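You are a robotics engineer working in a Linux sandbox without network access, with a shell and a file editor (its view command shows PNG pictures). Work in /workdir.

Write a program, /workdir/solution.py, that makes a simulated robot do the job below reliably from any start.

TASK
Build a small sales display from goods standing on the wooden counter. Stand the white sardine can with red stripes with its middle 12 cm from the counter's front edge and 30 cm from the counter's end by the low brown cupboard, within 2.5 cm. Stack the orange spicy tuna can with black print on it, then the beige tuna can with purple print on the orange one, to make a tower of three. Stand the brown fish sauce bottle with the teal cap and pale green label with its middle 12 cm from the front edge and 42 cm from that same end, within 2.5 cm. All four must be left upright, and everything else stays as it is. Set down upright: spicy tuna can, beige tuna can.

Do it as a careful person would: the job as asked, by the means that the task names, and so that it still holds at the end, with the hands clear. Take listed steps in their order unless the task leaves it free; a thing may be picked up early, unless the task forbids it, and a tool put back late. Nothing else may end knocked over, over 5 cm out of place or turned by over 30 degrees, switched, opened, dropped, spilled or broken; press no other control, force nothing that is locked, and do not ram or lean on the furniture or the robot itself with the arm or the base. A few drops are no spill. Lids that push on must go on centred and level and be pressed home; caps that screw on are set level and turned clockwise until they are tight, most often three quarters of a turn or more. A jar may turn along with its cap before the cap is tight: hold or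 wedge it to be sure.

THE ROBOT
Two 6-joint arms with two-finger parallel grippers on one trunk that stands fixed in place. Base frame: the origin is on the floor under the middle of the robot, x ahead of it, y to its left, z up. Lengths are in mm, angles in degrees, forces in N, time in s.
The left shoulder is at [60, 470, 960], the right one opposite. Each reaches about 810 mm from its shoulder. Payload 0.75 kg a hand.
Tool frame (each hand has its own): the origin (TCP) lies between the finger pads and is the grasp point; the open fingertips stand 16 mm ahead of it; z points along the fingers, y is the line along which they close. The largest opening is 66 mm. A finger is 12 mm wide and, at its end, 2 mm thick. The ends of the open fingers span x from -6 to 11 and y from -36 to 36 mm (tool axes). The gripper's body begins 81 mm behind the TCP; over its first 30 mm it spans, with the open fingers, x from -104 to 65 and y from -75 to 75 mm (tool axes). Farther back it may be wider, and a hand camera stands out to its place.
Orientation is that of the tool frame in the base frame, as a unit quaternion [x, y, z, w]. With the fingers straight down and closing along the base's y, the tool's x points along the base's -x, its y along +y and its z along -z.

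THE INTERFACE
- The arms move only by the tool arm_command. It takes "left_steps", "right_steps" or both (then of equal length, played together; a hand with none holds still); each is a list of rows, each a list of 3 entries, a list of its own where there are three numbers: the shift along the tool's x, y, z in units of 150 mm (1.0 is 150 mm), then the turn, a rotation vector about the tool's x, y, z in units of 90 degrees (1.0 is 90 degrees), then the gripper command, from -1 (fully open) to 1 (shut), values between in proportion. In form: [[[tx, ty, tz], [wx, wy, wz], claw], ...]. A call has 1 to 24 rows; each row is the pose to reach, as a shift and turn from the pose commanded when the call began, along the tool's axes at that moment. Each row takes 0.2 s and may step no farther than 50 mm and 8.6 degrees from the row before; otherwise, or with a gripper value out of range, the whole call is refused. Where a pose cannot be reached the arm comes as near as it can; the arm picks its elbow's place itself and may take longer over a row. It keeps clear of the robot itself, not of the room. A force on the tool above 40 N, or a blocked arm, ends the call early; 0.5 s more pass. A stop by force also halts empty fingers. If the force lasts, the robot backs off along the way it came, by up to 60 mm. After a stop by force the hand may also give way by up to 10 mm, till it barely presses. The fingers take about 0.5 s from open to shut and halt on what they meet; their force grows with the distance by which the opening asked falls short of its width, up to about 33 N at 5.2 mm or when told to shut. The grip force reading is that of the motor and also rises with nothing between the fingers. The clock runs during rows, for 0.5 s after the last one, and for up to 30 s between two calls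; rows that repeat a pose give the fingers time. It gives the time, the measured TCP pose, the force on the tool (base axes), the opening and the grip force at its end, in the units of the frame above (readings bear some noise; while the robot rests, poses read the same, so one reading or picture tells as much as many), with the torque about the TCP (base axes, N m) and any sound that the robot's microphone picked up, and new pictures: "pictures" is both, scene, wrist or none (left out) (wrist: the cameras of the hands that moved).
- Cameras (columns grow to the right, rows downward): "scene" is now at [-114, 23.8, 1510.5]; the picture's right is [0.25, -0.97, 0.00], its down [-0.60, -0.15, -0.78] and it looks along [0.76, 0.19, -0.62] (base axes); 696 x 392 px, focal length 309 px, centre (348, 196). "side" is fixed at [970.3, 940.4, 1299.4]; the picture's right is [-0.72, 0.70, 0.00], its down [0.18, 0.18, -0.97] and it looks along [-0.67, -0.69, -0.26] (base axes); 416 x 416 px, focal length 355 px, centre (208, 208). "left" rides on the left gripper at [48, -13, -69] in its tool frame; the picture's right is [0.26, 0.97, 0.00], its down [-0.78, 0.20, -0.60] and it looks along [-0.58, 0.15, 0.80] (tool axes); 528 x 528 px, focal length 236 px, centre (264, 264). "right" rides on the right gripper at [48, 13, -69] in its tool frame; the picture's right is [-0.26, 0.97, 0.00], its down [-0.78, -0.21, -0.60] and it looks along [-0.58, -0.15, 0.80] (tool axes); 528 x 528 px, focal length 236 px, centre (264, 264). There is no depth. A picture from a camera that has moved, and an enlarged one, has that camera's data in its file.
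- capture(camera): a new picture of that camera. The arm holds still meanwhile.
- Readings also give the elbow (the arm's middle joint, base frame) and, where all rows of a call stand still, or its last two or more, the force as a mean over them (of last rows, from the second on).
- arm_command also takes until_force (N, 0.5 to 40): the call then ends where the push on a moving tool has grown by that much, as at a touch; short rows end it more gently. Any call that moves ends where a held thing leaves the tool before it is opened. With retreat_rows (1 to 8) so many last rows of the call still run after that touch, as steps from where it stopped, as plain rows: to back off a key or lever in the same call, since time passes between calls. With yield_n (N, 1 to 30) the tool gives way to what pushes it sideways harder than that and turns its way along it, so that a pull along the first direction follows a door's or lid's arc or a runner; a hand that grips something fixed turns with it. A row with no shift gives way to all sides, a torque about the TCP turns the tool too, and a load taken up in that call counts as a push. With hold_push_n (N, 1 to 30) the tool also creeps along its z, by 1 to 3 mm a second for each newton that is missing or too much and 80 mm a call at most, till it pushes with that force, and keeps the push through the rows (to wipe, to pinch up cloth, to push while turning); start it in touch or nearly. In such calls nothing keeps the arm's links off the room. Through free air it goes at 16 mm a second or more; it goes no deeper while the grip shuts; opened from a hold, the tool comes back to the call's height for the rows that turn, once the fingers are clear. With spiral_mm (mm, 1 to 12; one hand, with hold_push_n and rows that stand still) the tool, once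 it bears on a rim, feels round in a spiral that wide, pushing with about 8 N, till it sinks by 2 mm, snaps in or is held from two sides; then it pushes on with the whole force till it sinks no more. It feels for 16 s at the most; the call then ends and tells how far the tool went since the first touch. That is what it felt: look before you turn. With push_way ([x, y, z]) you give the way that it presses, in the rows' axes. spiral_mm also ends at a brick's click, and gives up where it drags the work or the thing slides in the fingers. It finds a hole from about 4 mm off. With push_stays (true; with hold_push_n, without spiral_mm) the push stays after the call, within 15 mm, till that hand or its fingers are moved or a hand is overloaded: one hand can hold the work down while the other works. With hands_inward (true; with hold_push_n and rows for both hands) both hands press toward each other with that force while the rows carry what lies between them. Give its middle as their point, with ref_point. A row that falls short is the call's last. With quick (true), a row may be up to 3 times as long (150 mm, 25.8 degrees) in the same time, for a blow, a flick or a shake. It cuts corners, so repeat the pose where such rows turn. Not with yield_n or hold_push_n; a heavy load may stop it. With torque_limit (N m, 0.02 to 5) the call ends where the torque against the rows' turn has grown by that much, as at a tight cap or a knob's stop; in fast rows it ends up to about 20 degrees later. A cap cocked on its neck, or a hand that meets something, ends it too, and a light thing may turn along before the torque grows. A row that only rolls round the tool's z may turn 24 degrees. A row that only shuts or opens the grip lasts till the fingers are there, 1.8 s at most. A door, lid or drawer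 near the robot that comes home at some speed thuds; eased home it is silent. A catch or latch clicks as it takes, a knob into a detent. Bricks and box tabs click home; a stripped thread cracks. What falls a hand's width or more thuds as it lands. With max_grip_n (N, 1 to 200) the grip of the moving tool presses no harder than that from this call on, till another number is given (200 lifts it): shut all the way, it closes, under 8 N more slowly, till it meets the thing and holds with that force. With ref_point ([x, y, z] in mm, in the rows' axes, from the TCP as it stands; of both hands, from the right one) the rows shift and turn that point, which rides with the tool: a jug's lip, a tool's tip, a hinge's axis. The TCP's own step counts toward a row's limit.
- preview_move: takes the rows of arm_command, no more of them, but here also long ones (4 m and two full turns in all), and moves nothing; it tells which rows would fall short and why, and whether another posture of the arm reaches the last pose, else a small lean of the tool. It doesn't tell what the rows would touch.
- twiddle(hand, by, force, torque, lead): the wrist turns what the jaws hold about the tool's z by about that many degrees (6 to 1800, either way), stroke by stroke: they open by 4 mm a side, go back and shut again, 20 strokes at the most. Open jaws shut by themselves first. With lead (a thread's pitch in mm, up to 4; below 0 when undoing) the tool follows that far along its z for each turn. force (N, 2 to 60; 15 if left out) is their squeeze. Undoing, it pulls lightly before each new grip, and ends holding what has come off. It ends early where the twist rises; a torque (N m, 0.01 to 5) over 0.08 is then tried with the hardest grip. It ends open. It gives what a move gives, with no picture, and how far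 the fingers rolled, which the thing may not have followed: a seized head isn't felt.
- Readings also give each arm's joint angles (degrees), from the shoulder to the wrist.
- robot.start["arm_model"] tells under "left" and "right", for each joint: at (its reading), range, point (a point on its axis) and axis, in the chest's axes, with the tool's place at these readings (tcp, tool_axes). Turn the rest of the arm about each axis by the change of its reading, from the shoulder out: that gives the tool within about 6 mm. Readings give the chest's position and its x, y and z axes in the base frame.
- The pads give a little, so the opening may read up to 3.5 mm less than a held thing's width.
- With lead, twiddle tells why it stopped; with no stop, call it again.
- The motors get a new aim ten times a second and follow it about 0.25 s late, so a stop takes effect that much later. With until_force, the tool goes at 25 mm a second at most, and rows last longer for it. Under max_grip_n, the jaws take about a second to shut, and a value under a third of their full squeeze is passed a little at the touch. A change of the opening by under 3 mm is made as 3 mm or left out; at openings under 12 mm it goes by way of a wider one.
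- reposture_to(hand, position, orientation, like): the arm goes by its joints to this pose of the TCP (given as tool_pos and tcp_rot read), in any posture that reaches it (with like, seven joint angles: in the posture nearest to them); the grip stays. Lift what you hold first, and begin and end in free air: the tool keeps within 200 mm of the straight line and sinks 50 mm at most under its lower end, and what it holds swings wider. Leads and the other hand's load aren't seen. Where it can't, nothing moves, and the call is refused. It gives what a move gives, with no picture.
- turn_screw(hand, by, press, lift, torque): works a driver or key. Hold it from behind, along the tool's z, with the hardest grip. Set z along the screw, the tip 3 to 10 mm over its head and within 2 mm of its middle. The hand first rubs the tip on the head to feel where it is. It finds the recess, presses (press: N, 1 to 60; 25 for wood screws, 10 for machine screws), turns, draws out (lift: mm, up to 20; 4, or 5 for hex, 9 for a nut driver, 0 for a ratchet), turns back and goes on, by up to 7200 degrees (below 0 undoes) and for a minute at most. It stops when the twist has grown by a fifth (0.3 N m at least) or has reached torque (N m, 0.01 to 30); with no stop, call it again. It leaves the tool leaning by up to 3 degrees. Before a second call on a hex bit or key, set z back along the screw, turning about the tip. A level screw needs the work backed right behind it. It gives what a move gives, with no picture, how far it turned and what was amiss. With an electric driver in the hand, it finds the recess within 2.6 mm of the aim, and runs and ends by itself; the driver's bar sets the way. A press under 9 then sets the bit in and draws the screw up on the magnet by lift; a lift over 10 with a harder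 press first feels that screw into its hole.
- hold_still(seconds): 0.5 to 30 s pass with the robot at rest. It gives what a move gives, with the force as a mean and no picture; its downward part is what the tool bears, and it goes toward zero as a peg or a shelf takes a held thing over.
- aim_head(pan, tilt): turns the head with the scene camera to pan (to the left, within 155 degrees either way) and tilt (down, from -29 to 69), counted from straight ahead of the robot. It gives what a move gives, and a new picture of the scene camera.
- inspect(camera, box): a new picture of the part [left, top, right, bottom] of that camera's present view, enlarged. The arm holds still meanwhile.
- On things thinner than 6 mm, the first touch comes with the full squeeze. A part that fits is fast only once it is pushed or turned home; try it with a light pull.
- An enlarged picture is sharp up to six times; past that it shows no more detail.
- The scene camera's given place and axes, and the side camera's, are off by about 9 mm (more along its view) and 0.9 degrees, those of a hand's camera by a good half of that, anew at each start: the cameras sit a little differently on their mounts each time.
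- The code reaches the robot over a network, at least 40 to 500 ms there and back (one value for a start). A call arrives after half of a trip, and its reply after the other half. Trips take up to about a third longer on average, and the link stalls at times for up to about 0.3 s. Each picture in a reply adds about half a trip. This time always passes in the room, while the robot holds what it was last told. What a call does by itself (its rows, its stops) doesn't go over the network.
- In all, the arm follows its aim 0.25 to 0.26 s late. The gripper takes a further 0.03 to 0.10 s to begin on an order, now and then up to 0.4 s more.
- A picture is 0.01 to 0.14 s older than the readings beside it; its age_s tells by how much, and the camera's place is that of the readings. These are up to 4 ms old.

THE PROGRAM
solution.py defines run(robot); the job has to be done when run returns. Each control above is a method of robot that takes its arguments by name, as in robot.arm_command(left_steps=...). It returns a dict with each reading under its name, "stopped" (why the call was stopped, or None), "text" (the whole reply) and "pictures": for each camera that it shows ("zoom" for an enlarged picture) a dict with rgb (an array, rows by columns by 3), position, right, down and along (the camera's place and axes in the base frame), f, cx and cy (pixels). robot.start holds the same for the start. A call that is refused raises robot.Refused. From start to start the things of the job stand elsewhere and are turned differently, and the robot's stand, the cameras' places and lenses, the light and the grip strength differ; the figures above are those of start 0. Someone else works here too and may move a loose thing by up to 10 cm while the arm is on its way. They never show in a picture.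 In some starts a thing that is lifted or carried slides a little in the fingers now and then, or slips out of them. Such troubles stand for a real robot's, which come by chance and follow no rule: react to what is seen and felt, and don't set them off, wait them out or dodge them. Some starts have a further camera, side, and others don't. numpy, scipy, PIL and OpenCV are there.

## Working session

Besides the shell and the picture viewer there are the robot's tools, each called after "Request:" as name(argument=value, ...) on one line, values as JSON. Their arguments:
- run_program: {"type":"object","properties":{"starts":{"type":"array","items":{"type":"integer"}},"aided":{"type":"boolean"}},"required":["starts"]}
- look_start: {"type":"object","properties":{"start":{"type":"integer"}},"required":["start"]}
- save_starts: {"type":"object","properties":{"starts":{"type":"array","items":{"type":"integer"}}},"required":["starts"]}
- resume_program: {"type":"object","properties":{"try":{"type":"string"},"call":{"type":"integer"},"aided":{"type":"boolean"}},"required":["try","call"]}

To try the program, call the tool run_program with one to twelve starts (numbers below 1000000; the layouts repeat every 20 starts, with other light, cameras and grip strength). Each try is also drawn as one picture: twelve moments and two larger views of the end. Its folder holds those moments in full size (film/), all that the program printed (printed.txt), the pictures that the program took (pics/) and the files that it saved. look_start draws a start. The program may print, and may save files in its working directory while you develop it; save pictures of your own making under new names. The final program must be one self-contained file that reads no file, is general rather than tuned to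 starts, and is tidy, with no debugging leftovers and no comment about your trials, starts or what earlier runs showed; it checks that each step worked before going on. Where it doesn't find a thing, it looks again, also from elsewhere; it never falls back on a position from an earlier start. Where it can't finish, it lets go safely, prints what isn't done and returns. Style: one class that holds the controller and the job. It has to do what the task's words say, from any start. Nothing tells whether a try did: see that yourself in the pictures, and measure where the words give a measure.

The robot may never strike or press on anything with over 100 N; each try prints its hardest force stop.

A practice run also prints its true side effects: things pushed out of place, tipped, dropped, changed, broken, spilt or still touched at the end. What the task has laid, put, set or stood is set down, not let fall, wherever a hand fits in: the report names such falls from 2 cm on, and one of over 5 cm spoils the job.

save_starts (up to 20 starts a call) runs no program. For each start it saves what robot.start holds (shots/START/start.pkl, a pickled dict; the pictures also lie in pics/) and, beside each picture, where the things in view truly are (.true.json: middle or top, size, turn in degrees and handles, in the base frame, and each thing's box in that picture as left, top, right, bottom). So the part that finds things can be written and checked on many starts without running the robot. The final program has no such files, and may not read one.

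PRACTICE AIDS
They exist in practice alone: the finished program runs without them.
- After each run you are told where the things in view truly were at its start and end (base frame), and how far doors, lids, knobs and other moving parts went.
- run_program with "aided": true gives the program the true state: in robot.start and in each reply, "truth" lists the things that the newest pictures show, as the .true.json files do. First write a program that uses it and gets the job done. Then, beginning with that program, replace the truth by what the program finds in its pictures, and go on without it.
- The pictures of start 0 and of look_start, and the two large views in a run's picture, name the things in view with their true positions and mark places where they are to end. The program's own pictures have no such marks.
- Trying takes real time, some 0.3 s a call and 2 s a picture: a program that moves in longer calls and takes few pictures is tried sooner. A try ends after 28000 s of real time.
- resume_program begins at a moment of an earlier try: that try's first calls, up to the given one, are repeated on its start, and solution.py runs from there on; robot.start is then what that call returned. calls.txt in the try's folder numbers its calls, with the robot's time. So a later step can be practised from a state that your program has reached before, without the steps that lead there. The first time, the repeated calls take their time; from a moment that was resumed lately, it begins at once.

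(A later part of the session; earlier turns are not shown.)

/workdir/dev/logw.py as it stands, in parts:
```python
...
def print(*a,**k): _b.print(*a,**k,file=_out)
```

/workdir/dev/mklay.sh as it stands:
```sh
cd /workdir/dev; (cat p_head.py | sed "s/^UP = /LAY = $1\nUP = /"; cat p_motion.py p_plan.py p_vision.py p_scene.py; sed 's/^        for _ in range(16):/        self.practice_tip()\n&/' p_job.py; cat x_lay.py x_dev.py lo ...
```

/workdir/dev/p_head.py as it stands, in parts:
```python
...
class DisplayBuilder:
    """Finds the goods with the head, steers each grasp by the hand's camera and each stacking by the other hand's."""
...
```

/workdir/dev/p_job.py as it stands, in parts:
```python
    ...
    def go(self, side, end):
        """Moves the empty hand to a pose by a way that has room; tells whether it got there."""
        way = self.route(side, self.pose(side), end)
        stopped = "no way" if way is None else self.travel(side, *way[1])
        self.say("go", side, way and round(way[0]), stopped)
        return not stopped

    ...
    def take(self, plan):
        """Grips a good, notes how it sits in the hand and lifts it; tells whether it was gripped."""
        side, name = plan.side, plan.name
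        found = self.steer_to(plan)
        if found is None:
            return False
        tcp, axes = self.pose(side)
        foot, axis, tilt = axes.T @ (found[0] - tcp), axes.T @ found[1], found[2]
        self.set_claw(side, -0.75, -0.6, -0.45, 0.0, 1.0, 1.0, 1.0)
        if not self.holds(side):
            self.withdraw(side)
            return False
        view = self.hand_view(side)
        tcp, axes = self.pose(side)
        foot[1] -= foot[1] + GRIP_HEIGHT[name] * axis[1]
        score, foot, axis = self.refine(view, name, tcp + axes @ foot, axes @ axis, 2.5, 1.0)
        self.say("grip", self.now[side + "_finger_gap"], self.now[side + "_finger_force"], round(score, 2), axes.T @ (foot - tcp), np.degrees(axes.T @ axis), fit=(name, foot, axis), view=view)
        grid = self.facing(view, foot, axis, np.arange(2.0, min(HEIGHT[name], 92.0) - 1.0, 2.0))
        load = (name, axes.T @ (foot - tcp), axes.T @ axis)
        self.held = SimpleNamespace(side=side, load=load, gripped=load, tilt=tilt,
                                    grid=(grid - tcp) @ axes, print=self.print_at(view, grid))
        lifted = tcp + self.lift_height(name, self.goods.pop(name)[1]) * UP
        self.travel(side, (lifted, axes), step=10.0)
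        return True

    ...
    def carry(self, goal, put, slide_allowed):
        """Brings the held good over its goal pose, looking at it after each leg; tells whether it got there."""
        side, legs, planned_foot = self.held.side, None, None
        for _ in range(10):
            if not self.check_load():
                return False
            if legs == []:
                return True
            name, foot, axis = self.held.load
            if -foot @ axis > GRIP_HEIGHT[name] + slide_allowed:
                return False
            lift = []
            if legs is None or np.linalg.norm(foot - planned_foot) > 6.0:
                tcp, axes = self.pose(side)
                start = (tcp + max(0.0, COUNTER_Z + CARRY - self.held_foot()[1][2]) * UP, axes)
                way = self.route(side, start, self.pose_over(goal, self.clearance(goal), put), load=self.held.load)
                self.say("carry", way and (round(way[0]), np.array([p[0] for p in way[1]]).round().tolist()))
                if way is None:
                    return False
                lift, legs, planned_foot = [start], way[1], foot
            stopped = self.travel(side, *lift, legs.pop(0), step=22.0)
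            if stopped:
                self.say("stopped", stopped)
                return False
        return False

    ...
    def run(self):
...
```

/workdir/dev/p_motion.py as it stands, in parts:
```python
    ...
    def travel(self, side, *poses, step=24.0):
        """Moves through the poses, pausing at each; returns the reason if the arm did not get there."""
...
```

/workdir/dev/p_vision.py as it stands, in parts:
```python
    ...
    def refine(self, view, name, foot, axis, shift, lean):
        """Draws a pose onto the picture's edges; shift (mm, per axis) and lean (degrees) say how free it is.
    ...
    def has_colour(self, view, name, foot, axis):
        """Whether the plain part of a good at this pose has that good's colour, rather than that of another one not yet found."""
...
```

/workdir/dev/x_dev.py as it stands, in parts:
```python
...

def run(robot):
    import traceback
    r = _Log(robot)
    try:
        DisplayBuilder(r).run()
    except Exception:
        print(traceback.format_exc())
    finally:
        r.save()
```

```bash
cd /workdir; cat dev/p_scene.py; cat dev/ed.py
```

```text
    # ------------------------------------------------------------------ the head's view

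    def find_corner(self, picture):
        """The counter's front corner by the cupboard and the ways in from its front edge and its end, or None."""
        xs, ys = np.arange(120.0, 760.0, 2.0), np.arange(-420.0, 640.0, 2.0)
        plane = np.stack(np.broadcast_arrays(xs[:, None], ys[None], COUNTER_Z), axis=-1)
        colours = self.tint(self.sample(cv2.GaussianBlur(picture["rgb"], (0, 0), 0.7), self.project(picture, plane)))
        warm = (colours[..., 0] > -0.08) & (colours[..., 1] < -0.05)
        if warm.sum() < 5000:
            return None
        level = np.percentile(colours[..., 2][warm], 75)
        top = cv2.morphologyEx((warm & (colours[..., 2] > level - 0.5)).astype(np.uint8), cv2.MORPH_OPEN, np.ones((7, 7)))
        _, labels, stats, _ = cv2.connectedComponentsWithStats(top)
        if len(stats) < 2:
            return None
        top = labels == 1 + np.argmax(stats[1:, cv2.CC_STAT_AREA])
        columns = np.flatnonzero(top.sum(0) > 30)
        front = np.column_stack([xs[top.argmax(0)[columns]], ys[columns]])
        rows = np.flatnonzero((xs > np.median(front[:, 0]) + 10) & (xs < np.median(front[:, 0]) + 290) & top.any(1))
        end = np.column_stack([xs[rows], ys[::-1][top[:, ::-1].argmax(1)[rows]]])
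        lines = [self.sharpen_edge(picture, points, np.array(outward))
                 for points, outward in ((front, (-1.0, 0.0)), (end, (0.0, 1.0)))]
        if any(line is None for line in lines) or abs(lines[0][0] @ lines[1][0]) > 0.1:
            return None
        corner = np.linalg.solve([lines[0][0], lines[1][0]], [lines[0][1], lines[1][1]])
        return np.r_[corner, COUNTER_Z], np.r_[-lines[0][0], 0.0], np.r_[-lines[1][0], 0.0]

    def sharpen_edge(self, picture, points, outward):
        """The line (outward normal, offset) near the points on the counter where its brightness first falls steeply, or None."""
        if len(points) < 40:
            return None
        steps = np.arange(-30.0, 14.1, 0.5)
        across = np.column_stack([points[:, :1] + steps * outward[0], points[:, 1:] + steps * outward[1]])
        across = np.dstack([*np.split(across, 2, axis=1), np.full((len(points), len(steps)), COUNTER_Z)])
        brightness = self.sample(picture["rgb"].astype(np.float32).sum(2), self.project(picture, across))
        fall = -np.gradient(cv2.GaussianBlur(brightness, (0, 0), 2.0, sigmaY=0.5), axis=1)
        steep = (fall[:, :-1] >= fall[:, 1:]) & (fall[:, :-1] > 0.45 * fall.max(1, keepdims=True))
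        edge = points + steps[steep.argmax(1)][:, None] * outward
        along, out = edge @ [outward[1], -outward[0]], edge @ outward
        half = len(edge) // 2
        slope = np.median((out[half:2 * half] - out[:half]) / (along[half:2 * half] - along[:half]))
        close = np.abs(out - slope * along - np.median(out - slope * along)) < 3.0
        if close.mean() < 0.5:
            return None
        slope, offset = np.polyfit(along[close], out[close], 1)
        normal = outward - slope * np.array([outward[1], -outward[0]])
        return normal / np.linalg.norm(normal), offset / np.linalg.norm(normal)

    def counter_point(self, inward, lengthwise):
        return self.corner + np.multiply.outer(inward, self.inward) + np.multiply.outer(lengthwise, self.lengthwise)

    @staticmethod
    def corrected(picture, camera, shift, fingers=()):
        """A camera's whole picture with its place shifted to where it truly is, and the hulls of the fingers in it."""
        return dict(picture, camera=camera, shift=shift, fingers=fingers, position=picture["position"] + shift)

    def enlarge(self, whole, points, most=5.0):
        """A new picture of the part of a camera's whole picture round the points, at most that many times as large."""
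        pixels = self.project(whole, points)
        size = np.array(whole["rgb"].shape[1::-1], float)
        half = np.clip((pixels.max(0) - pixels.min(0)) / 2 + 4, size / most / 2, size / 2)
        middle = np.clip((pixels.max(0) + pixels.min(0)) / 2, half, size - half)
        zoom = self.call("inspect", camera=whole["camera"], box=np.r_[middle - half, middle + half].tolist())["pictures"]["zoom"]
        return self.corrected(zoom, whole["camera"], whole["shift"], whole["fingers"])

    def overview(self):
        floor = self.counter_point(np.array([-30.0, -30.0, 340.0, 340.0]), np.array([-40.0, 820.0, -40.0, 820.0]))
        return self.enlarge(self.head, np.vstack([floor, floor[2:] + 170.0 * UP]))

    def find_counter(self):
        """Turns the head to the counter, measures its corner, and sets the head's height by the goods' known sizes."""
        for pan, tilt in ((0.0, 47.0), (15.0, 52.0), (-10.0, 42.0)):
            whole = self.call("aim_head", pan=pan, tilt=tilt)["pictures"]["scene"]
            edges = self.find_corner(whole)
            if edges:
                break
        else:
            raise RuntimeError("the counter's corner is not to be seen")
        self.head = self.corrected(whole, "scene", np.zeros(3))
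        self.corner, self.inward, self.lengthwise = edges
        picture = self.overview()
        self.corner, self.inward, self.lengthwise = self.find_corner(picture) or edges
        fits = filter(None, (self.search(self.head, picture, name) for name in SEARCH_ORDER))
        sinks = [COUNTER_Z - foot[2] for foot, _ in fits]
        self.say("sinks", np.array(sinks))
        if len(sinks) > 1:
            eye, lift = whole["position"], np.clip(np.median(sinks), -30.0, 30.0)
            spread = lambda point: np.r_[eye[:2] + (point - eye)[:2] * (1 + lift / (eye[2] - COUNTER_Z)), point[2]]
            self.head = self.corrected(whole, "scene", lift * UP)
            self.corner = spread(self.corner)
            self.goods = {name: (spread(foot), axis) for name, (foot, axis) in self.goods.items()}

    # ------------------------------------------------------------------ finding the goods

    def resting_axis(self, axis):
        return UP if axis[2] > 0.7 else self.level(self.heading_of(axis))

    def at_rest(self, view, foot, axis):
        """A seen pose, slid along the line of sight till it lies on the counter or stands on it or on cans."""
        middle, axis = foot + 44.0 * axis, self.resting_axis(axis)
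        height = 44.0 + 87.0 * np.clip(round((foot[2] - COUNTER_Z) / 87.0), 0, 2) if axis[2] else RADIUS
        sight = middle - view["position"]
        return middle + sight * (COUNTER_Z + height - middle[2]) / sight[2] - 44.0 * axis, axis

    def confirm(self, whole, name, foot, axis, reach, least):
        """Looks closely for a good near this pose and notes where it is; returns the (foot, axis) seen, or None."""
        distance = lambda point: np.linalg.norm(point - whole["position"])
        nearer = [self.hull(other, *pose) for other, pose in self.goods.items() if distance(pose[0]) < distance(foot)]
        view = self.prepare(self.enlarge(whole, self.hull(name, foot, axis, margin=reach)), nearer)
        score, foot, axis = self.fit_near(view, name, foot, axis, reach, lean=2.0 if axis[2] > 0.7 else 6.0)
        foot, axis = self.right_way_round(view, name, foot, axis)
        coloured = self.has_colour(view, name, foot, axis)
        self.say("head", name, round(score, 2), foot, axis, coloured, getattr(self, "debug_tint", 0) * 100, fit=(name, foot, axis), view=view)
        if score < least or not coloured:
            return None
        self.goods[name] = self.at_rest(view, foot, axis)
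        return foot, axis

    def resting_poses(self, name, lying):
        """Feet and axes of a good all over the counter's working part: lying, or standing there and on the cans."""
        step = 7.0 if lying else 4.0
        places = self.counter_point(*np.array(list(itertools.product(np.arange(10.0, 390.0, step), np.arange(10.0, 850.0, step)))).T)
        for foot, axis in self.goods.values():
            places = places[np.linalg.norm((places - foot - 44.0 * axis)[:, :2], axis=1) > 46.0]
        if lying:
            axes = np.array([self.level(heading) for heading in range(0, 360 if name == BOTTLE else 180, 10)])
            axes = np.repeat(axes, len(places), axis=0)
            return np.resize(places, axes.shape) + RADIUS * UP - 44.0 * axes, axes
        shifts = np.array(list(itertools.product(np.arange(-24.0, 25.0, step), np.arange(-24.0, 25.0, step), [0.0])))
        tops = [foot + HEIGHT[other] * UP + shifts for other, (foot, axis) in self.goods.items() if other != BOTTLE and axis[2] > 0.7]
        feet = np.vstack([places, *tops])
        return feet, np.broadcast_to(UP, feet.shape)

    def search(self, whole, picture, name, lying=False):
        """Searches a picture for a good and notes where it is; returns the (foot, axis) seen, or None."""
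        view = self.prepare(picture, [self.hull(other, *pose) for other, pose in self.goods.items()])
        feet, axes = self.resting_poses(name, lying)
        starts = self.peaks(self.rough_scores(view, name, feet, axes), feet + 44.0 * axes, 12, 15.0)
        fits = sorted((self.refine(view, name, feet[i], axes[i], 8.0, 2.0) for i in starts), key=lambda fit: -fit[0])
        poses = [self.right_way_round(view, name, foot, axis) for score, foot, axis in fits if score > 0.25]
        poses = [pose for pose in poses if self.has_colour(view, name, *pose)]
        return next(filter(None, (self.confirm(whole, name, *pose, 14.0, 0.48) for pose in poses[:3])), None)

    def search_missing(self, whole, picture):
        for lying, name in itertools.product((False, True), SEARCH_ORDER):
            if name not in self.goods:
                self.search(whole, picture, name, lying)

    def survey(self):
        """Checks each good where it should be, and searches for those that aren't there: by the head, then by the hands."""
        for name in sorted(self.goods, key=lambda name: np.linalg.norm(self.goods[name][0] - self.head["position"])):
            self.confirm(self.head, name, *self.goods.pop(name), 26.0, 0.42)
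        if len(self.goods) < len(HEIGHT):
            self.search_missing(self.head, self.overview())
        for side, heading in (("left", -40.0), ("right", 40.0), ("right", 15.0), ("left", -62.0), ("right", 62.0)):
            if len(self.goods) < len(HEIGHT):
                self.search_by_hand(side, SHOULDER[side] + 450.0 * self.level(heading) + 205.0 * UP)

    def search_by_hand(self, side, tcp):
        """Searches for the missing goods from above, with the known ones as landmarks for the camera's place."""
        if self.go(side, (tcp, self.hand_axes(self.bearing(side, tcp), 76.0))):
            view = self.hand_view(side)
            fits = [(self.fit_near(view, name, foot + self.offset(side, foot), axis, 48.0), foot) for name, (foot, axis) in self.goods.items()]
            shifts = [foot - seen for (score, seen, _), foot in fits if score > 0.45] or [-self.offset(side, tcp)]
            shift = np.median(shifts, axis=0)
            self.say("by hand", side, [round(fit[0][0], 2) for fit in fits], np.array(shifts).round().tolist())
            whole = dict(view, shift=view["shift"] + shift, position=view["position"] + shift,
                         fingers=[finger + shift for finger in view["fingers"]])
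            self.search_missing(whole, whole)
        self.park(side)

    # ------------------------------------------------------------------ the hands' cameras

    def find_fingertips(self, picture, expected):
        """The pixels of the two dark fingertips against the wall, near the expected ones; None if they don't show."""
        red = cv2.GaussianBlur(picture["rgb"][..., 0].astype(np.float32), (0, 0), 0.6)
        gap = (expected[1] - expected[0]) / np.linalg.norm(expected[1] - expected[0])
        ahead = np.array([gap[1], -gap[0]])
        middle = np.rint(expected.mean(0)).astype(int)
        wall = np.median(red[middle[1] - 15:middle[1] + 15, middle[0] - 40:middle[0] + 40])
        dark = cv2.morphologyEx((red < 0.52 * wall).astype(np.uint8), cv2.MORPH_OPEN, np.ones((3, 3)))
        labels = cv2.connectedComponents(dark)[1]
        tips = []
        for way, tip in zip((1, -1), expected):
            u, v = np.rint(tip - way * 55 * gap - 45 * ahead).astype(int)
            patch = labels[v - 20:v + 20, u - 20:u + 20]
            if not patch.any():
                return None
            pixels = np.argwhere(labels == np.bincount(patch[patch > 0]).argmax())[:, ::-1]
            pixels = pixels[np.linalg.norm(pixels - tip, axis=1) < 65]
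            if not len(pixels):
                return None
            forward = pixels @ (ahead + way * 0.25 * gap)
            tips.append(pixels[forward > forward.max() - 0.8].mean(0))
        return np.array(tips)

    def calibrate_hand(self, side):
        """Finds from the fingertips where the hand's camera truly sits on its mount."""
        tcp, axes = self.park_pose(side)
        for extra in (0.0, 6.0, -6.0, 15.0):
            if extra:
                self.travel(side, (tcp, self.hand_axes(self.heading_of(axes[:, 2]), 35.0 + extra)))
            picture = self.call("capture", camera=side)["pictures"][side]
            here, turn = self.pose(side)
            corners = here + FINGERTIPS @ turn.T
            tips = self.find_fingertips(picture, self.project(picture, corners))
            if tips is not None:
                fit = least_squares(lambda t: (self.project(picture, corners - turn @ t) - tips).ravel(), np.zeros(3))
                self.say("mount", side, fit.x, fit.fun)
                if np.abs(fit.fun).max() < 2.0 and np.linalg.norm(fit.x) < 30.0:
                    self.mount[side] = fit.x
                    return
        raise RuntimeError(f"the {side} fingertips are not to be seen")

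    def hand_view(self, side):
        """A new, prepared picture of a hand's camera, at its true place on the hand and with the fingers masked."""
        picture = self.call("capture", camera=side)["pictures"][side]
        tcp, axes = self.pose(side)
        inner = self.now[side + "_finger_gap"] / 2
        finger = np.array([[x, inner + y, z] for z, xs, ys in ((17, (-8, 9), (-0.5, 4)), (-50, (-21, 21), (-0.5, 38)))
                           for x in xs for y in ys])
        fingers = [tcp + (finger * [1, way, 1]) @ axes.T for way in (-1, 1)]
        return self.prepare(self.corrected(picture, side, axes @ self.mount[side], fingers))

    def offset(self, side, places):
        """What to add to places as the head sees them to get them in this arm's readings."""
        sightings = self.sightings[side] or self.sightings[OTHER[side]] or [(UP, np.zeros(3))]
        seen_at, shifts = map(np.array, zip(*sightings))
        weights = (np.linalg.norm(places[..., None, :] - seen_at, axis=-1) + 40.0) ** -2
        return weights @ shifts / weights.sum(-1, keepdims=True)

    def note_sighting(self, side, place, reading):
        kept = [s for s in self.sightings[side] if np.linalg.norm(s[0] - place) > 30.0]
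        self.sightings[side] = kept + [(place, reading - place)]

def sub(f,a,b,c=1):
    s=open(f).read(); assert s.count(a)>=1,(f,a); open(f,'w').write(s.replace(a,b) if c==0 else s.replace(a,b,c))
def cut(f,a,b,new):
    s=open(f).read(); i=s.index(a); j=s.index(b,i) if b else len(s); open(f,'w').write(s[:i]+new+s[j:])
```

```bash
cd /workdir; ls runs | tail -15; grep -n "" runs/020_start100/out.txt | tail -45 | cut -c1-220; sed -n 95,112p runs/020_start100/calls.txt | cut -c1-220; cat runs/020_start100/printed.txt | head -30
```

```text
014_start52
014_start54
014_start55
014_start57
014_start59
020_start100
020_start122
020_start124
020_start130
020_start148
020_start149
020_start57
020_start77
020_start86
020_start94
86:203 #128 grip 53.0 31.9 0.75 [45.8 -0.1 28.7] [-49.    0.  -29.7]
87:205 #130 load 1.58 grip 53.4 swing [ 0.2 -0.3 -0.3] 53.0
88:205 #130 carry (2895, [[610.0, -107.0, 991.0], [510.0, -65.0, 991.0], [510.0, -65.0, 1128.0], [510.0, 30.0, 1128.0]])
89:208 #132 load 1.48 grip 53.9 swing [ 0.3 -0.3 -0.6] 53.0
90:213 #134 load 1.41 grip 54.1 swing [ 0.  -0.6  0. ] 53.0
91:216 #136 load 1.45 grip 53.9 swing [ 0.2  0.  -0.3] 53.0
92:219 #138 load 1.47 grip 54.1 swing [ 0.2 -0.3 -0.3] 53.0
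93:219 #140 stack 0.65 0.76 miss [ -1.8   5.  -53.1] lean [1.5 7.4] gap 49.5 [-19.3, -21.5, -14.5]
94:224 #142 stack 0.63 0.7 miss [ 4.8 -0.1 -6.3] lean [0.8 1.1] gap 5.7 [20.1, 19.7, 2.6]
95:228 #145 stack 0.69 0.75 miss [ -2.1  -1.  -15.4] lean [-0.5  0.8] gap 14.9 [-6.2, -6.5, 0.0]
96:230 #147 stack 0.61 0.72 miss [-1.   1.2 -1.9] lean [1.  1.1] gap 1.2 [0.8, 1.2, 3.9]
97:233 #149 stack 0.62 0.73 miss [-1.5  1.7 -1.6] lean [0.8 0.7] gap 1.1 [-3.4, -4.3, 4.9]
98:233 #149 done True 53.0
99:242 #153 go right 349 None
100:246 #154 go left 278 None
101:246 #155 head beige tuna can 0.62 [ 500.7   45.5 1020.1] [ 0. -0.  1.] True [ 8.6 -3.4]
102:246 #156 head spicy tuna can 0.69 [501.2  46.1 934.2] [-0.  0.  1.] True [ 30.8 -20.7]
103:246 #157 head sardine can 0.78 [490.7  47.2 852.8] [-0.  0.  1.] True [-5.3 13.2]
104:246 #158 head fish sauce bottle 0.64 [ 522.8 -246.7  858.4] [-0.  0.  1.] True [-60.1  30.4]
105:246 #158 state beige [123.1 308.8 174. ] spicy [124.1 307.5  87. ] sardi [119.1 306.    0. ] fish  [154.5 605.7   0. ]
106:246 #158 transfer fish sauce bottle right 4.7 pitch 30 swing 12 13 to [117.5 419.3   0. ] [0. 0. 1.]
107:252 #159 go right 212 None
108:252 #160 look right fish sauce bottle 150.0 0.58 miss [  7.8   9.3 165.5] lean [ 2.7 -5.4 -0.3] jump [-0.9 13.9 16.6]
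109:255 #162 look right fish sauce bottle 75.0 0.66 miss [ 7.2 -3.8 74.5] lean [ 0.1 -6.3 -0.3] jump [ 1.3 -5.4 -8.6]
110:258 #164 look right fish sauce bottle 36.0 0.66 miss [ 1.2 -0.4 35.5] lean [ 0.2 -6.  -0.3] jump [-0.1 -1.9 -2. ]
111:260 #166 look right fish sauce bottle 0.0 0.56 miss [ 1.7  1.1 -1.8] lean [ 0.7 -5.6 -0.3] jump [-2.1 -0.8 -1.3]
112:263 #168 grip 50.4 32.6 0.57 [61.  -0.2 36.1] [-48.1   0.3 -31.1]
113:265 #170 load 1.43 grip 69.8 swing [0. 0. 0.] 50.4
114:265 #170 carry (195, [[512.0, -82.0, 944.0]])
115:269 #172 load 1.53 grip 70.5 swing [0. 0. 0.] 50.4
116:273 #174 lower [-0.2  1.9  9.4] [-13.0, -7.5, 2.0] None
117:274 #175 lower [0.7 2.1 6.4] [-6.7, -3.5, 3.4] None
118:276 #176 lower [0.6 1.8 6.1] [-5.9, -4.1, 6.3] None
119:277 #177 lower [0.9 1.8 6. ] [-3.5, -1.0, 8.0] None
120:277 #177 done True 50.4
121:286 #181 go right 335 None
122:286 #182 head beige tuna can 0.63 [ 502.2   45.7 1019. ] [ 0. -0.  1.] True [ 8.4 -3.7]
123:286 #183 head spicy tuna can 0.7 [500.9  45.9 934.3] [-0.  0.  1.] True [ 29.9 -20.4]
124:286 #184 head sardine can 0.77 [490.3  47.2 853.3] [-0.  0.  1.] True [-5.5 14. ]
125:286 #185 head fish sauce bottle 0.69 [482.2 -66.5 858.1] [-0.  0.  1.] True [-52.5  30.6]
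126:286 #185 state beige [123.  308.7 174. ] spicy [124.1 307.6  87. ] sardi [119.1 305.9   0. ] fish  [113.9 421.6   0. ]
127:The sardine can is in its place.
128:The spicy tuna can is in its place.
129:The beige tuna can is in its place.
130:The fish sauce bottle is in its place.
95 153.1 s arm_command
96 154.1 s arm_command
97 155.1 s arm_command
98 155.2 s capture
99 157.9 s arm_command
100 158.0 s capture
101 159.8 s arm_command
102 159.8 s capture
103 163.6 s arm_command
104 165.4 s arm_command
105 167.4 s arm_command
106 168.6 s arm_command
107 172.3 s arm_command
108 175.6 s arm_command
109 175.7 s inspect
110 176.3 s inspect
111 176.9 s inspect
112 177.6 s inspect
```

View /workdir/runs/020_start100/film.png

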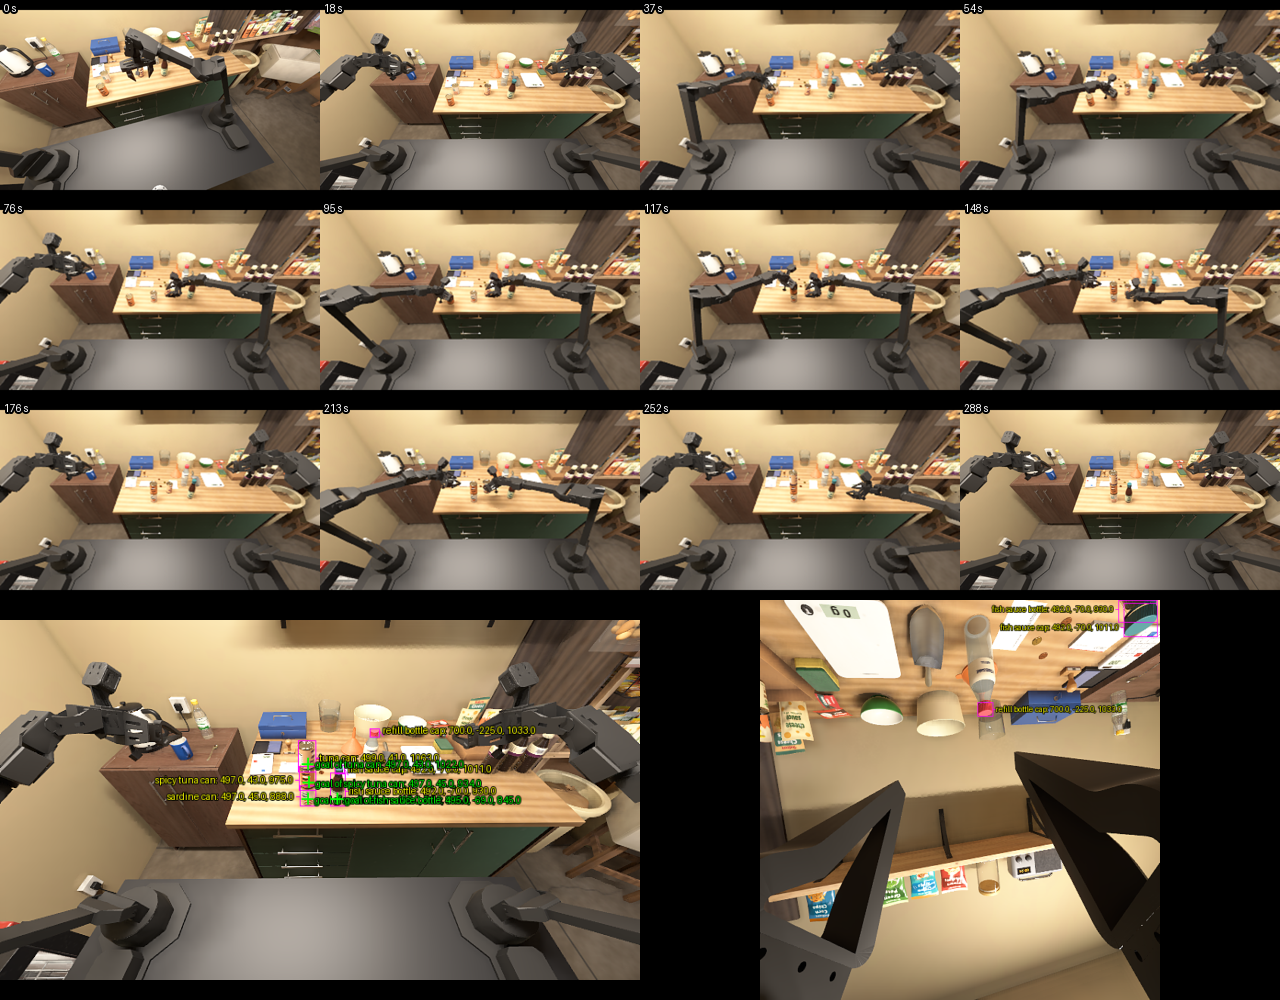

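```bash
cd /workdir; sed -n 58,85p runs/020_start100/out.txt | cut -c1-220; cd dev; python3 - <<'E'
import pickle
L=[e for e in pickle.load(open('../runs/020_start100/log.pkl','rb')) if e[0]!='note']
for i in (101,103,104,105):
    print(i, L[i][0], L[i][2].get('stopped'), '|', L[i][2]['text'][:700].replace('\n',' ; '))
    print()
E
```

```text
131 #85 transfer beige tuna can right 24.1 pitch 30 swing -16 -1 to [118.3 308.1 175. ] [0. 0. 1.]
138 #86 go left 289 None
138 #87 watch spicy tuna can 0.7 [489.7  38.2 919. ] [ 0.5 -4.2]
144 #88 go right 334 None
144 #89 look right beige tuna can 150.0 0.7 miss [ 64.6  -9.4 175.1] lean [ 7.1 -4.  -0.6] jump [-12.  -14.3 -34.3]
148 #91 look right beige tuna can 75.0 0.69 miss [ -9.  -10.5  64.4] lean [ 3.4 -4.6 -0.3] jump [  4.2 -12.4  10.5]
150 #93 look right beige tuna can 36.0 0.75 miss [-4.4  2.1 33.7] lean [ 3.5 -4.9 -0.3] jump [0.9 3.1 3. ]
155 #98 look right beige tuna can 0.0 0.75 miss [0.  3.  0.7] lean [ 3.3 -5.3 -0.3] jump [-0.6  2.4  1.5]
158 #100 grip 52.6 32.6 0.78 [48.9  0.4 28.4] [-50.2  -0.5 -27.6]
160 #102 load 1.62 grip 56.3 swing [ 0.2  0.  -0.3] 52.6
160 #102 carry (2689, [[591.0, -94.0, 1039.0], [579.0, -33.0, 1039.0], [579.0, -33.0, 1135.0], [512.0, 34.0, 1135.0]])
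164 #103 stopped stopped in row 8 (right hand): the held thing left the tool; the commanded pose is now the measured one
164 #103 done False 0.0
172 #107 go right 317 None
176 #108 go left 278 None
176 #109 head spicy tuna can 0.72 [498.4  45.8 931.1] [0. 0. 1.] True [ 32.  -19.5]
176 #110 head sardine can 0.77 [493.6  47.4 849.5] [0. 0. 1.] True [-5.1 13.6]
176 #111 head fish sauce bottle 0.64 [ 523.9 -247.1  857. ] [-0.  0.  1.] True [-61.7  29.9]
176 #112 head beige tuna can 0.72 [605.1 -80.9 844.7] [0. 0. 1.] True [6.2 1.4]
176 #112 state spicy [118.4 308.1  87. ] sardi [118.9 306.    0. ] fish  [154.4 605.6   0. ] beige [224.8 435.    0. ]
176 #112 transfer beige tuna can right 27.3 pitch 35 swing -32 -2 to [118.4 308.1 175. ] [0. 0. 1.]
183 #113 go left 286 None
183 #114 watch spicy tuna can 0.67 [489.6  38.5 919.1] [ 0.2 -4.3]
188 #115 go right 353 None
188 #116 look right beige tuna can 150.0 0.66 miss [ 50.3   2.1 164. ] lean [ 8.1 -4.8 -0.8] jump [-20.5   7.  -21.1]
192 #118 look right beige tuna can 75.0 0.69 miss [-10.   -6.6  72.1] lean [ 5.6 -5.8 -0.6] jump [ 7.9 -7.4  6.6]
197 #123 look right beige tuna can 36.0 0.71 miss [-4.3  3.3 34.2] lean [ 3.6 -5.3 -0.4] jump [1.9 1.8 4.6]
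200 #126 look right beige tuna can 0.0 0.75 miss [-1.9  2.   0. ] lean [ 3.6 -5.3 -0.4] jump [1.2 1.7 2.1]
101 arm_command None | t: 159.8 ; left_tool_pos: [443.0, 130.5, 1074.0] ; left_tcp_rot: [0.439, 0.76, -0.233, 0.419] ; left_contact_force: [-4.4, 2.5, 1.3] ; left_moment: [-0.02, -0.04, 0.05] ; left_finger_gap: 65.7 ; left_finger_force: 0.0 ; left_joint angles: [33.3, 1.1, 0.0, 103.8, 48.2, 29.5, -59.8] ; left_elbow: [115.0, 433.9, 1258.9] ; right_tool_pos: [590.8, -93.6, 921.5] ; right_tcp_rot: [-0.123, 0.86, 0.125, 0.48] ; right_contact_force: [2.1, 1.1, -9.7] ; right_moment: [0.1, 0.02, 0.26] ; right_finger_gap: 52.6 ; right_finger_force: 32.4 ; right_joint angles: [39.8, 35.5, 0.0, 83.8, -80.7, 14.8, 95.7] ; right_elbow: [231.1, -328.0, 1169.9] ; right joints allow a turn about the tool's z of: [80.0, -270.0] ; chest position: [-0.1, -0.1, 960.0

103 arm_command stopped in row 8 (right hand): the held thing left the tool; the commanded pose is now the measured one | t: 163.6 ; left_tool_pos: [442.6, 130.7, 1073.1] ; left_tcp_rot: [0.439, 0.761, -0.233, 0.417] ; left_contact_force: [-4.4, 1.9, -2.5] ; left_moment: [-0.02, -0.22, 0.2] ; left_finger_gap: 65.7 ; left_finger_force: 0.1 ; left_joint angles: [33.3, 1.1, 0.0, 103.7, 47.8, 29.7, -59.4] ; left_elbow: [115.0, 433.9, 1258.9] ; right_tool_pos: [591.9, -95.7, 1030.6] ; right_tcp_rot: [-0.119, 0.856, 0.124, 0.487] ; right_contact_force: [2.6, 1.7, 1.8] ; right_moment: [-0.14, 0.18, -0.17] ; right_finger_gap: 0.0 ; right_finger_force: 26.2 ; right_joint angles: [39.8, 27.4, 0.0, 75.9, -42.1, 23.0, 55.0] ; right_elbow: [207.0, -348.1, 1198.8] ; right joints allow a turn about the tool's z of: [120.0, -230.0] ; chest position: [-0.1, -0.1,

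104 arm_command None | t: 165.4 ; left_tool_pos: [442.5, 130.2, 1073.9] ; left_tcp_rot: [0.44, 0.759, -0.235, 0.418] ; left_contact_force: [-0.4, -0.4, 1.4] ; left_moment: [0.08, -0.03, -0.04] ; left_finger_gap: 65.7 ; left_finger_force: 0.1 ; left_joint angles: [33.3, 1.1, 0.0, 103.7, 48.3, 29.7, -59.9] ; left_elbow: [115.0, 433.9, 1258.9] ; right_tool_pos: [575.4, -99.8, 1078.5] ; right_tcp_rot: [-0.124, 0.858, 0.124, 0.483] ; right_contact_force: [1.6, 0.2, -8.0] ; right_moment: [0.21, -0.26, 0.21] ; right_finger_gap: 0.0 ; right_finger_force: 26.3 ; right_joint angles: [40.5, 22.6, 0.0, 74.1, -33.3, 29.0, 45.3] ; right_elbow: [189.0, -359.0, 1213.9] ; right joints allow a turn about the tool's z of: [130.0, -220.0] ; chest position: [-0.1, -0.1,

105 arm_command None | t: 167.4 ; left_tool_pos: [442.6, 130.3, 1073.8] ; left_tcp_rot: [0.439, 0.76, -0.235, 0.418] ; left_contact_force: [-0.9, -0.3, 0.4] ; left_mean force: [0.0, -0.89, 0.7] ; left_moment: [0.11, -0.04, -0.03] ; left_finger_gap: 65.7 ; left_finger_force: 0.1 ; left_joint angles: [33.3, 1.1, 0.0, 103.7, 48.3, 29.7, -59.9] ; left_elbow: [115.0, 433.9, 1258.9] ; right_tool_pos: [574.2, -98.9, 1079.8] ; right_tcp_rot: [-0.124, 0.859, 0.125, 0.482] ; right_contact_force: [6.3, 6.4, -3.8] ; right_mean force: [3.9, 3.19, -5.85] ; right_moment: [-0.13, 0.08, -0.07] ; right_finger_gap: 65.9 ; right_finger_force: 0.1 ; right_joint angles: [40.7, 22.5, 0.0, 74.0, -33.1, 29.3, 45.1] ; right_elbow: [189.0, -359.0, 1213.9] ; right joints allow a
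```

```bash
cd /workdir/dev; mkdir -p old4; cp p_*.py old4/; cat > mkfinal.py <<'E'
import re
s=''.join(open(f'/workdir/dev/{p}.py').read() for p in ('p_head','p_motion','p_plan','p_vision','p_scene','p_job'))
s=''.join(l for l in s.splitlines(True) if not re.match(r'\s*(self\.say\(|self\.debug_)',l))
def sub(a,b):
    global s
    assert s.count(a)==1,(s.count(a),a); s=s.replace(a,b)
sub('''        stopped = "no way" if way is None else self.travel(side, *way[1])
        return not stopped
''','''        return way is not None and not self.travel(side, *way[1])
''')
sub('score, foot, axis = self.refine(view, name, tcp + axes @ foot','_, foot, axis = self.refine(view, name, tcp + axes @ foot')
sub('''            stopped = self.travel(side, *lift, legs.pop(0), step=22.0)
            if stopped:
''','''            if self.travel(side, *lift, legs.pop(0), step=22.0):
''')
sub('''        coloured = self.has_colour(view, name, foot, axis)
        if score < least or not coloured:
''','''        if not self.has_colour(view, name, foot, axis) or score < least:
''')
s=re.sub(r'\n\n\n+(    (?:def|#|@))',r'\n\n\1',s).rstrip('\n')+'\n\n\ndef run(robot):\n    DisplayBuilder(robot).run()\n'
open('/workdir/dev/final.py','w').write(s)
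E
python3 mkfinal.py; python3 -m py_compile final.py; wc -l final.py; awk 'length>120{print NR": "length": "$0}' final.py | cut -c1-170; python3 -m pyflakes final.py 2>&1 | head; python3 -m flake8 --version 2>&1 | head -1; python3 -m pylint --version 2>&1 | head -1
```

```text
1310 final.py
37: 130: STANDING_GRIPS = {SARDINE: CAN_GRIPS, SPICY: CAN_GRIPS, TUNA: CAN_GRIPS, BOTTLE: (30, [(pitch, 0) for pitch in (20, 25, 30, 34)])}
57: 127: FINGER_BALLS = [[2, way * y, z, r] for way in (-1, 1) for y, z, r in ((36, 9, 9), (41, -15, 12), (48, -40, 17), (48, -64, 19))]
60: 126:     + [[55, 0, -78, 24], [-45, 0, -105, 22], [-80, 0, -105, 33], [0, 0, -135, 35], [0, 0, -170, 36], [0, 0, -200, 40]], float)
170: 124:             step = [frame.T @ (tcp - origin) / 150, Rotation.from_matrix(frame.T @ axes).as_rotvec(degrees=True) / 90] - row
232: 125:         """How far poses are from the arm's reach, its wrist's stops and a flip of the wrist, on the scale of a gap in mm."""
259: 122:         """The least gap (mm) round the arm at each pose in its readings; load is (name, foot, axis) in the tool frame."""
299: 122:                 ways.append([low, (raised(low[0], height), low[1]), (raised(via, height), axes), (raised(via, top), axes),
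364: 129:                 take_cost += 8.0 * sum(failed.name == name and failed.take[:, 2] @ take[:, 2] > 0.97 for failed in self.failures)
405: 123:         """Upright poses on the counter, nearest first, that keep a good from the others, the tower's place and its own."""
406: 124:         spots = self.counter_point(*np.array(list(itertools.product((75.0, 130.0, 185.0), np.arange(70.0, 850.0, 55.0)))).T)
408: 124:                  for share in (0.0, 1.0)] + [self.counter_point(*SPOT[other]) for other in SPOT if other in (SARDINE, name)]
449: 126:         swings, elevations, distances = np.array(list(itertools.product(range(-75, 76, 15), (15, 25, 35), (200, 240, 290)))).T
490: 126:             ridge *= power >= cv2.remap(power, grid[1] + way * np.cos(angle), grid[0] + way * np.sin(angle), cv2.INTER_LINEAR)
499: 122:         view.update(grey=grey, tensor=np.dstack([xx, yy, xy]), floor=floor, usable=usable, near=near - 0.7 * near.mean(0))
581: 123:                 weight = seen[0] * clarity / (1 + ((offsets - slopes @ step) / (0.6 * reach)) ** 2) ** 2 / (2 * reach) ** 2
617: 137:         return best((foot + step * way, axis) for way in np.vstack([np.zeros(3), frame * [[2.5], [1], [1]], -frame * [[2.5], [1], [1]]]))
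641: 128:         return foot + heights[:, None, None] * axis + radius * (np.cos(angles) * front + np.sin(angles) * np.cross(axis, front))
664: 124:             return slips[np.argmax(np.concatenate([scores(part) for part in np.array_split(slips, 1 + len(slips) // 500)]))]
703: 130:         """Whether the plain part of a good at this pose has that good's colour, rather than that of another one not yet found."""
715: 122:         misses = {other: np.linalg.norm(tint - TINT[other]) for other in TINT if other == name or other not in self.goods}
741: 122:         top = cv2.morphologyEx((warm & (colours[..., 2] > level - 0.5)).astype(np.uint8), cv2.MORPH_OPEN, np.ones((7, 7)))
758: 129:         """The line (outward normal, offset) near the points on the counter where its brightness first falls steeply, or None."""
792: 129:         zoom = self.call("inspect", camera=whole["camera"], box=np.r_[middle - half, middle + half].tolist())["pictures"]["zoom"]
848: 133:         places = self.counter_point(*np.array(list(itertools.product(np.arange(10.0, 390.0, step), np.arange(10.0, 850.0, step)))).T)
856: 134:         tops = [foot + HEIGHT[other] * UP + shifts for other, (foot, axis) in self.goods.items() if other != BOTTLE and axis[2] > 0.7]
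876: 124:         """Checks each good where it should be, and searches for those that aren't there: by the head, then by the hands."""
889: 143:             fits = [(self.fit_near(view, name, foot + self.offset(side, foot), axis, 48.0), foot) for name, (foot, axis) in self.goods.items()]
970: 122:             self.travel(side, (np.r_[tcp[:2], max(tcp[2], 1170.0 if self.goods else 1070.0)], axes), self.park_pose(side))
995: 130:         has_room = lambda back: self.room(side, self.standoff(foot + height * axis, axes, back)[None], axes[None], (name,)) > 15.0
1025: 125:                 axes = plan.take @ Rotation.from_euler("z", np.clip(math.atan(along[1] / along[0]), -0.17, 0.17)).as_matrix()
1139: 123:         """Centres the held can over the lower one by the other hand's pictures and sets it on it; tells whether it did."""
1218: 130:             lower = self.go(watcher, plan.lookout) and self.watch(watcher, BELOW[name], place + self.offset(watcher, place), 48.0)
1306: 122:             print(f"The {name} is in its place." if self.in_place(name) else f"Not done: the {name} is not in its place.")
python3.13: No module named pyflakes
python3.13: No module named flake8
python3.13: No module named pylint
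```

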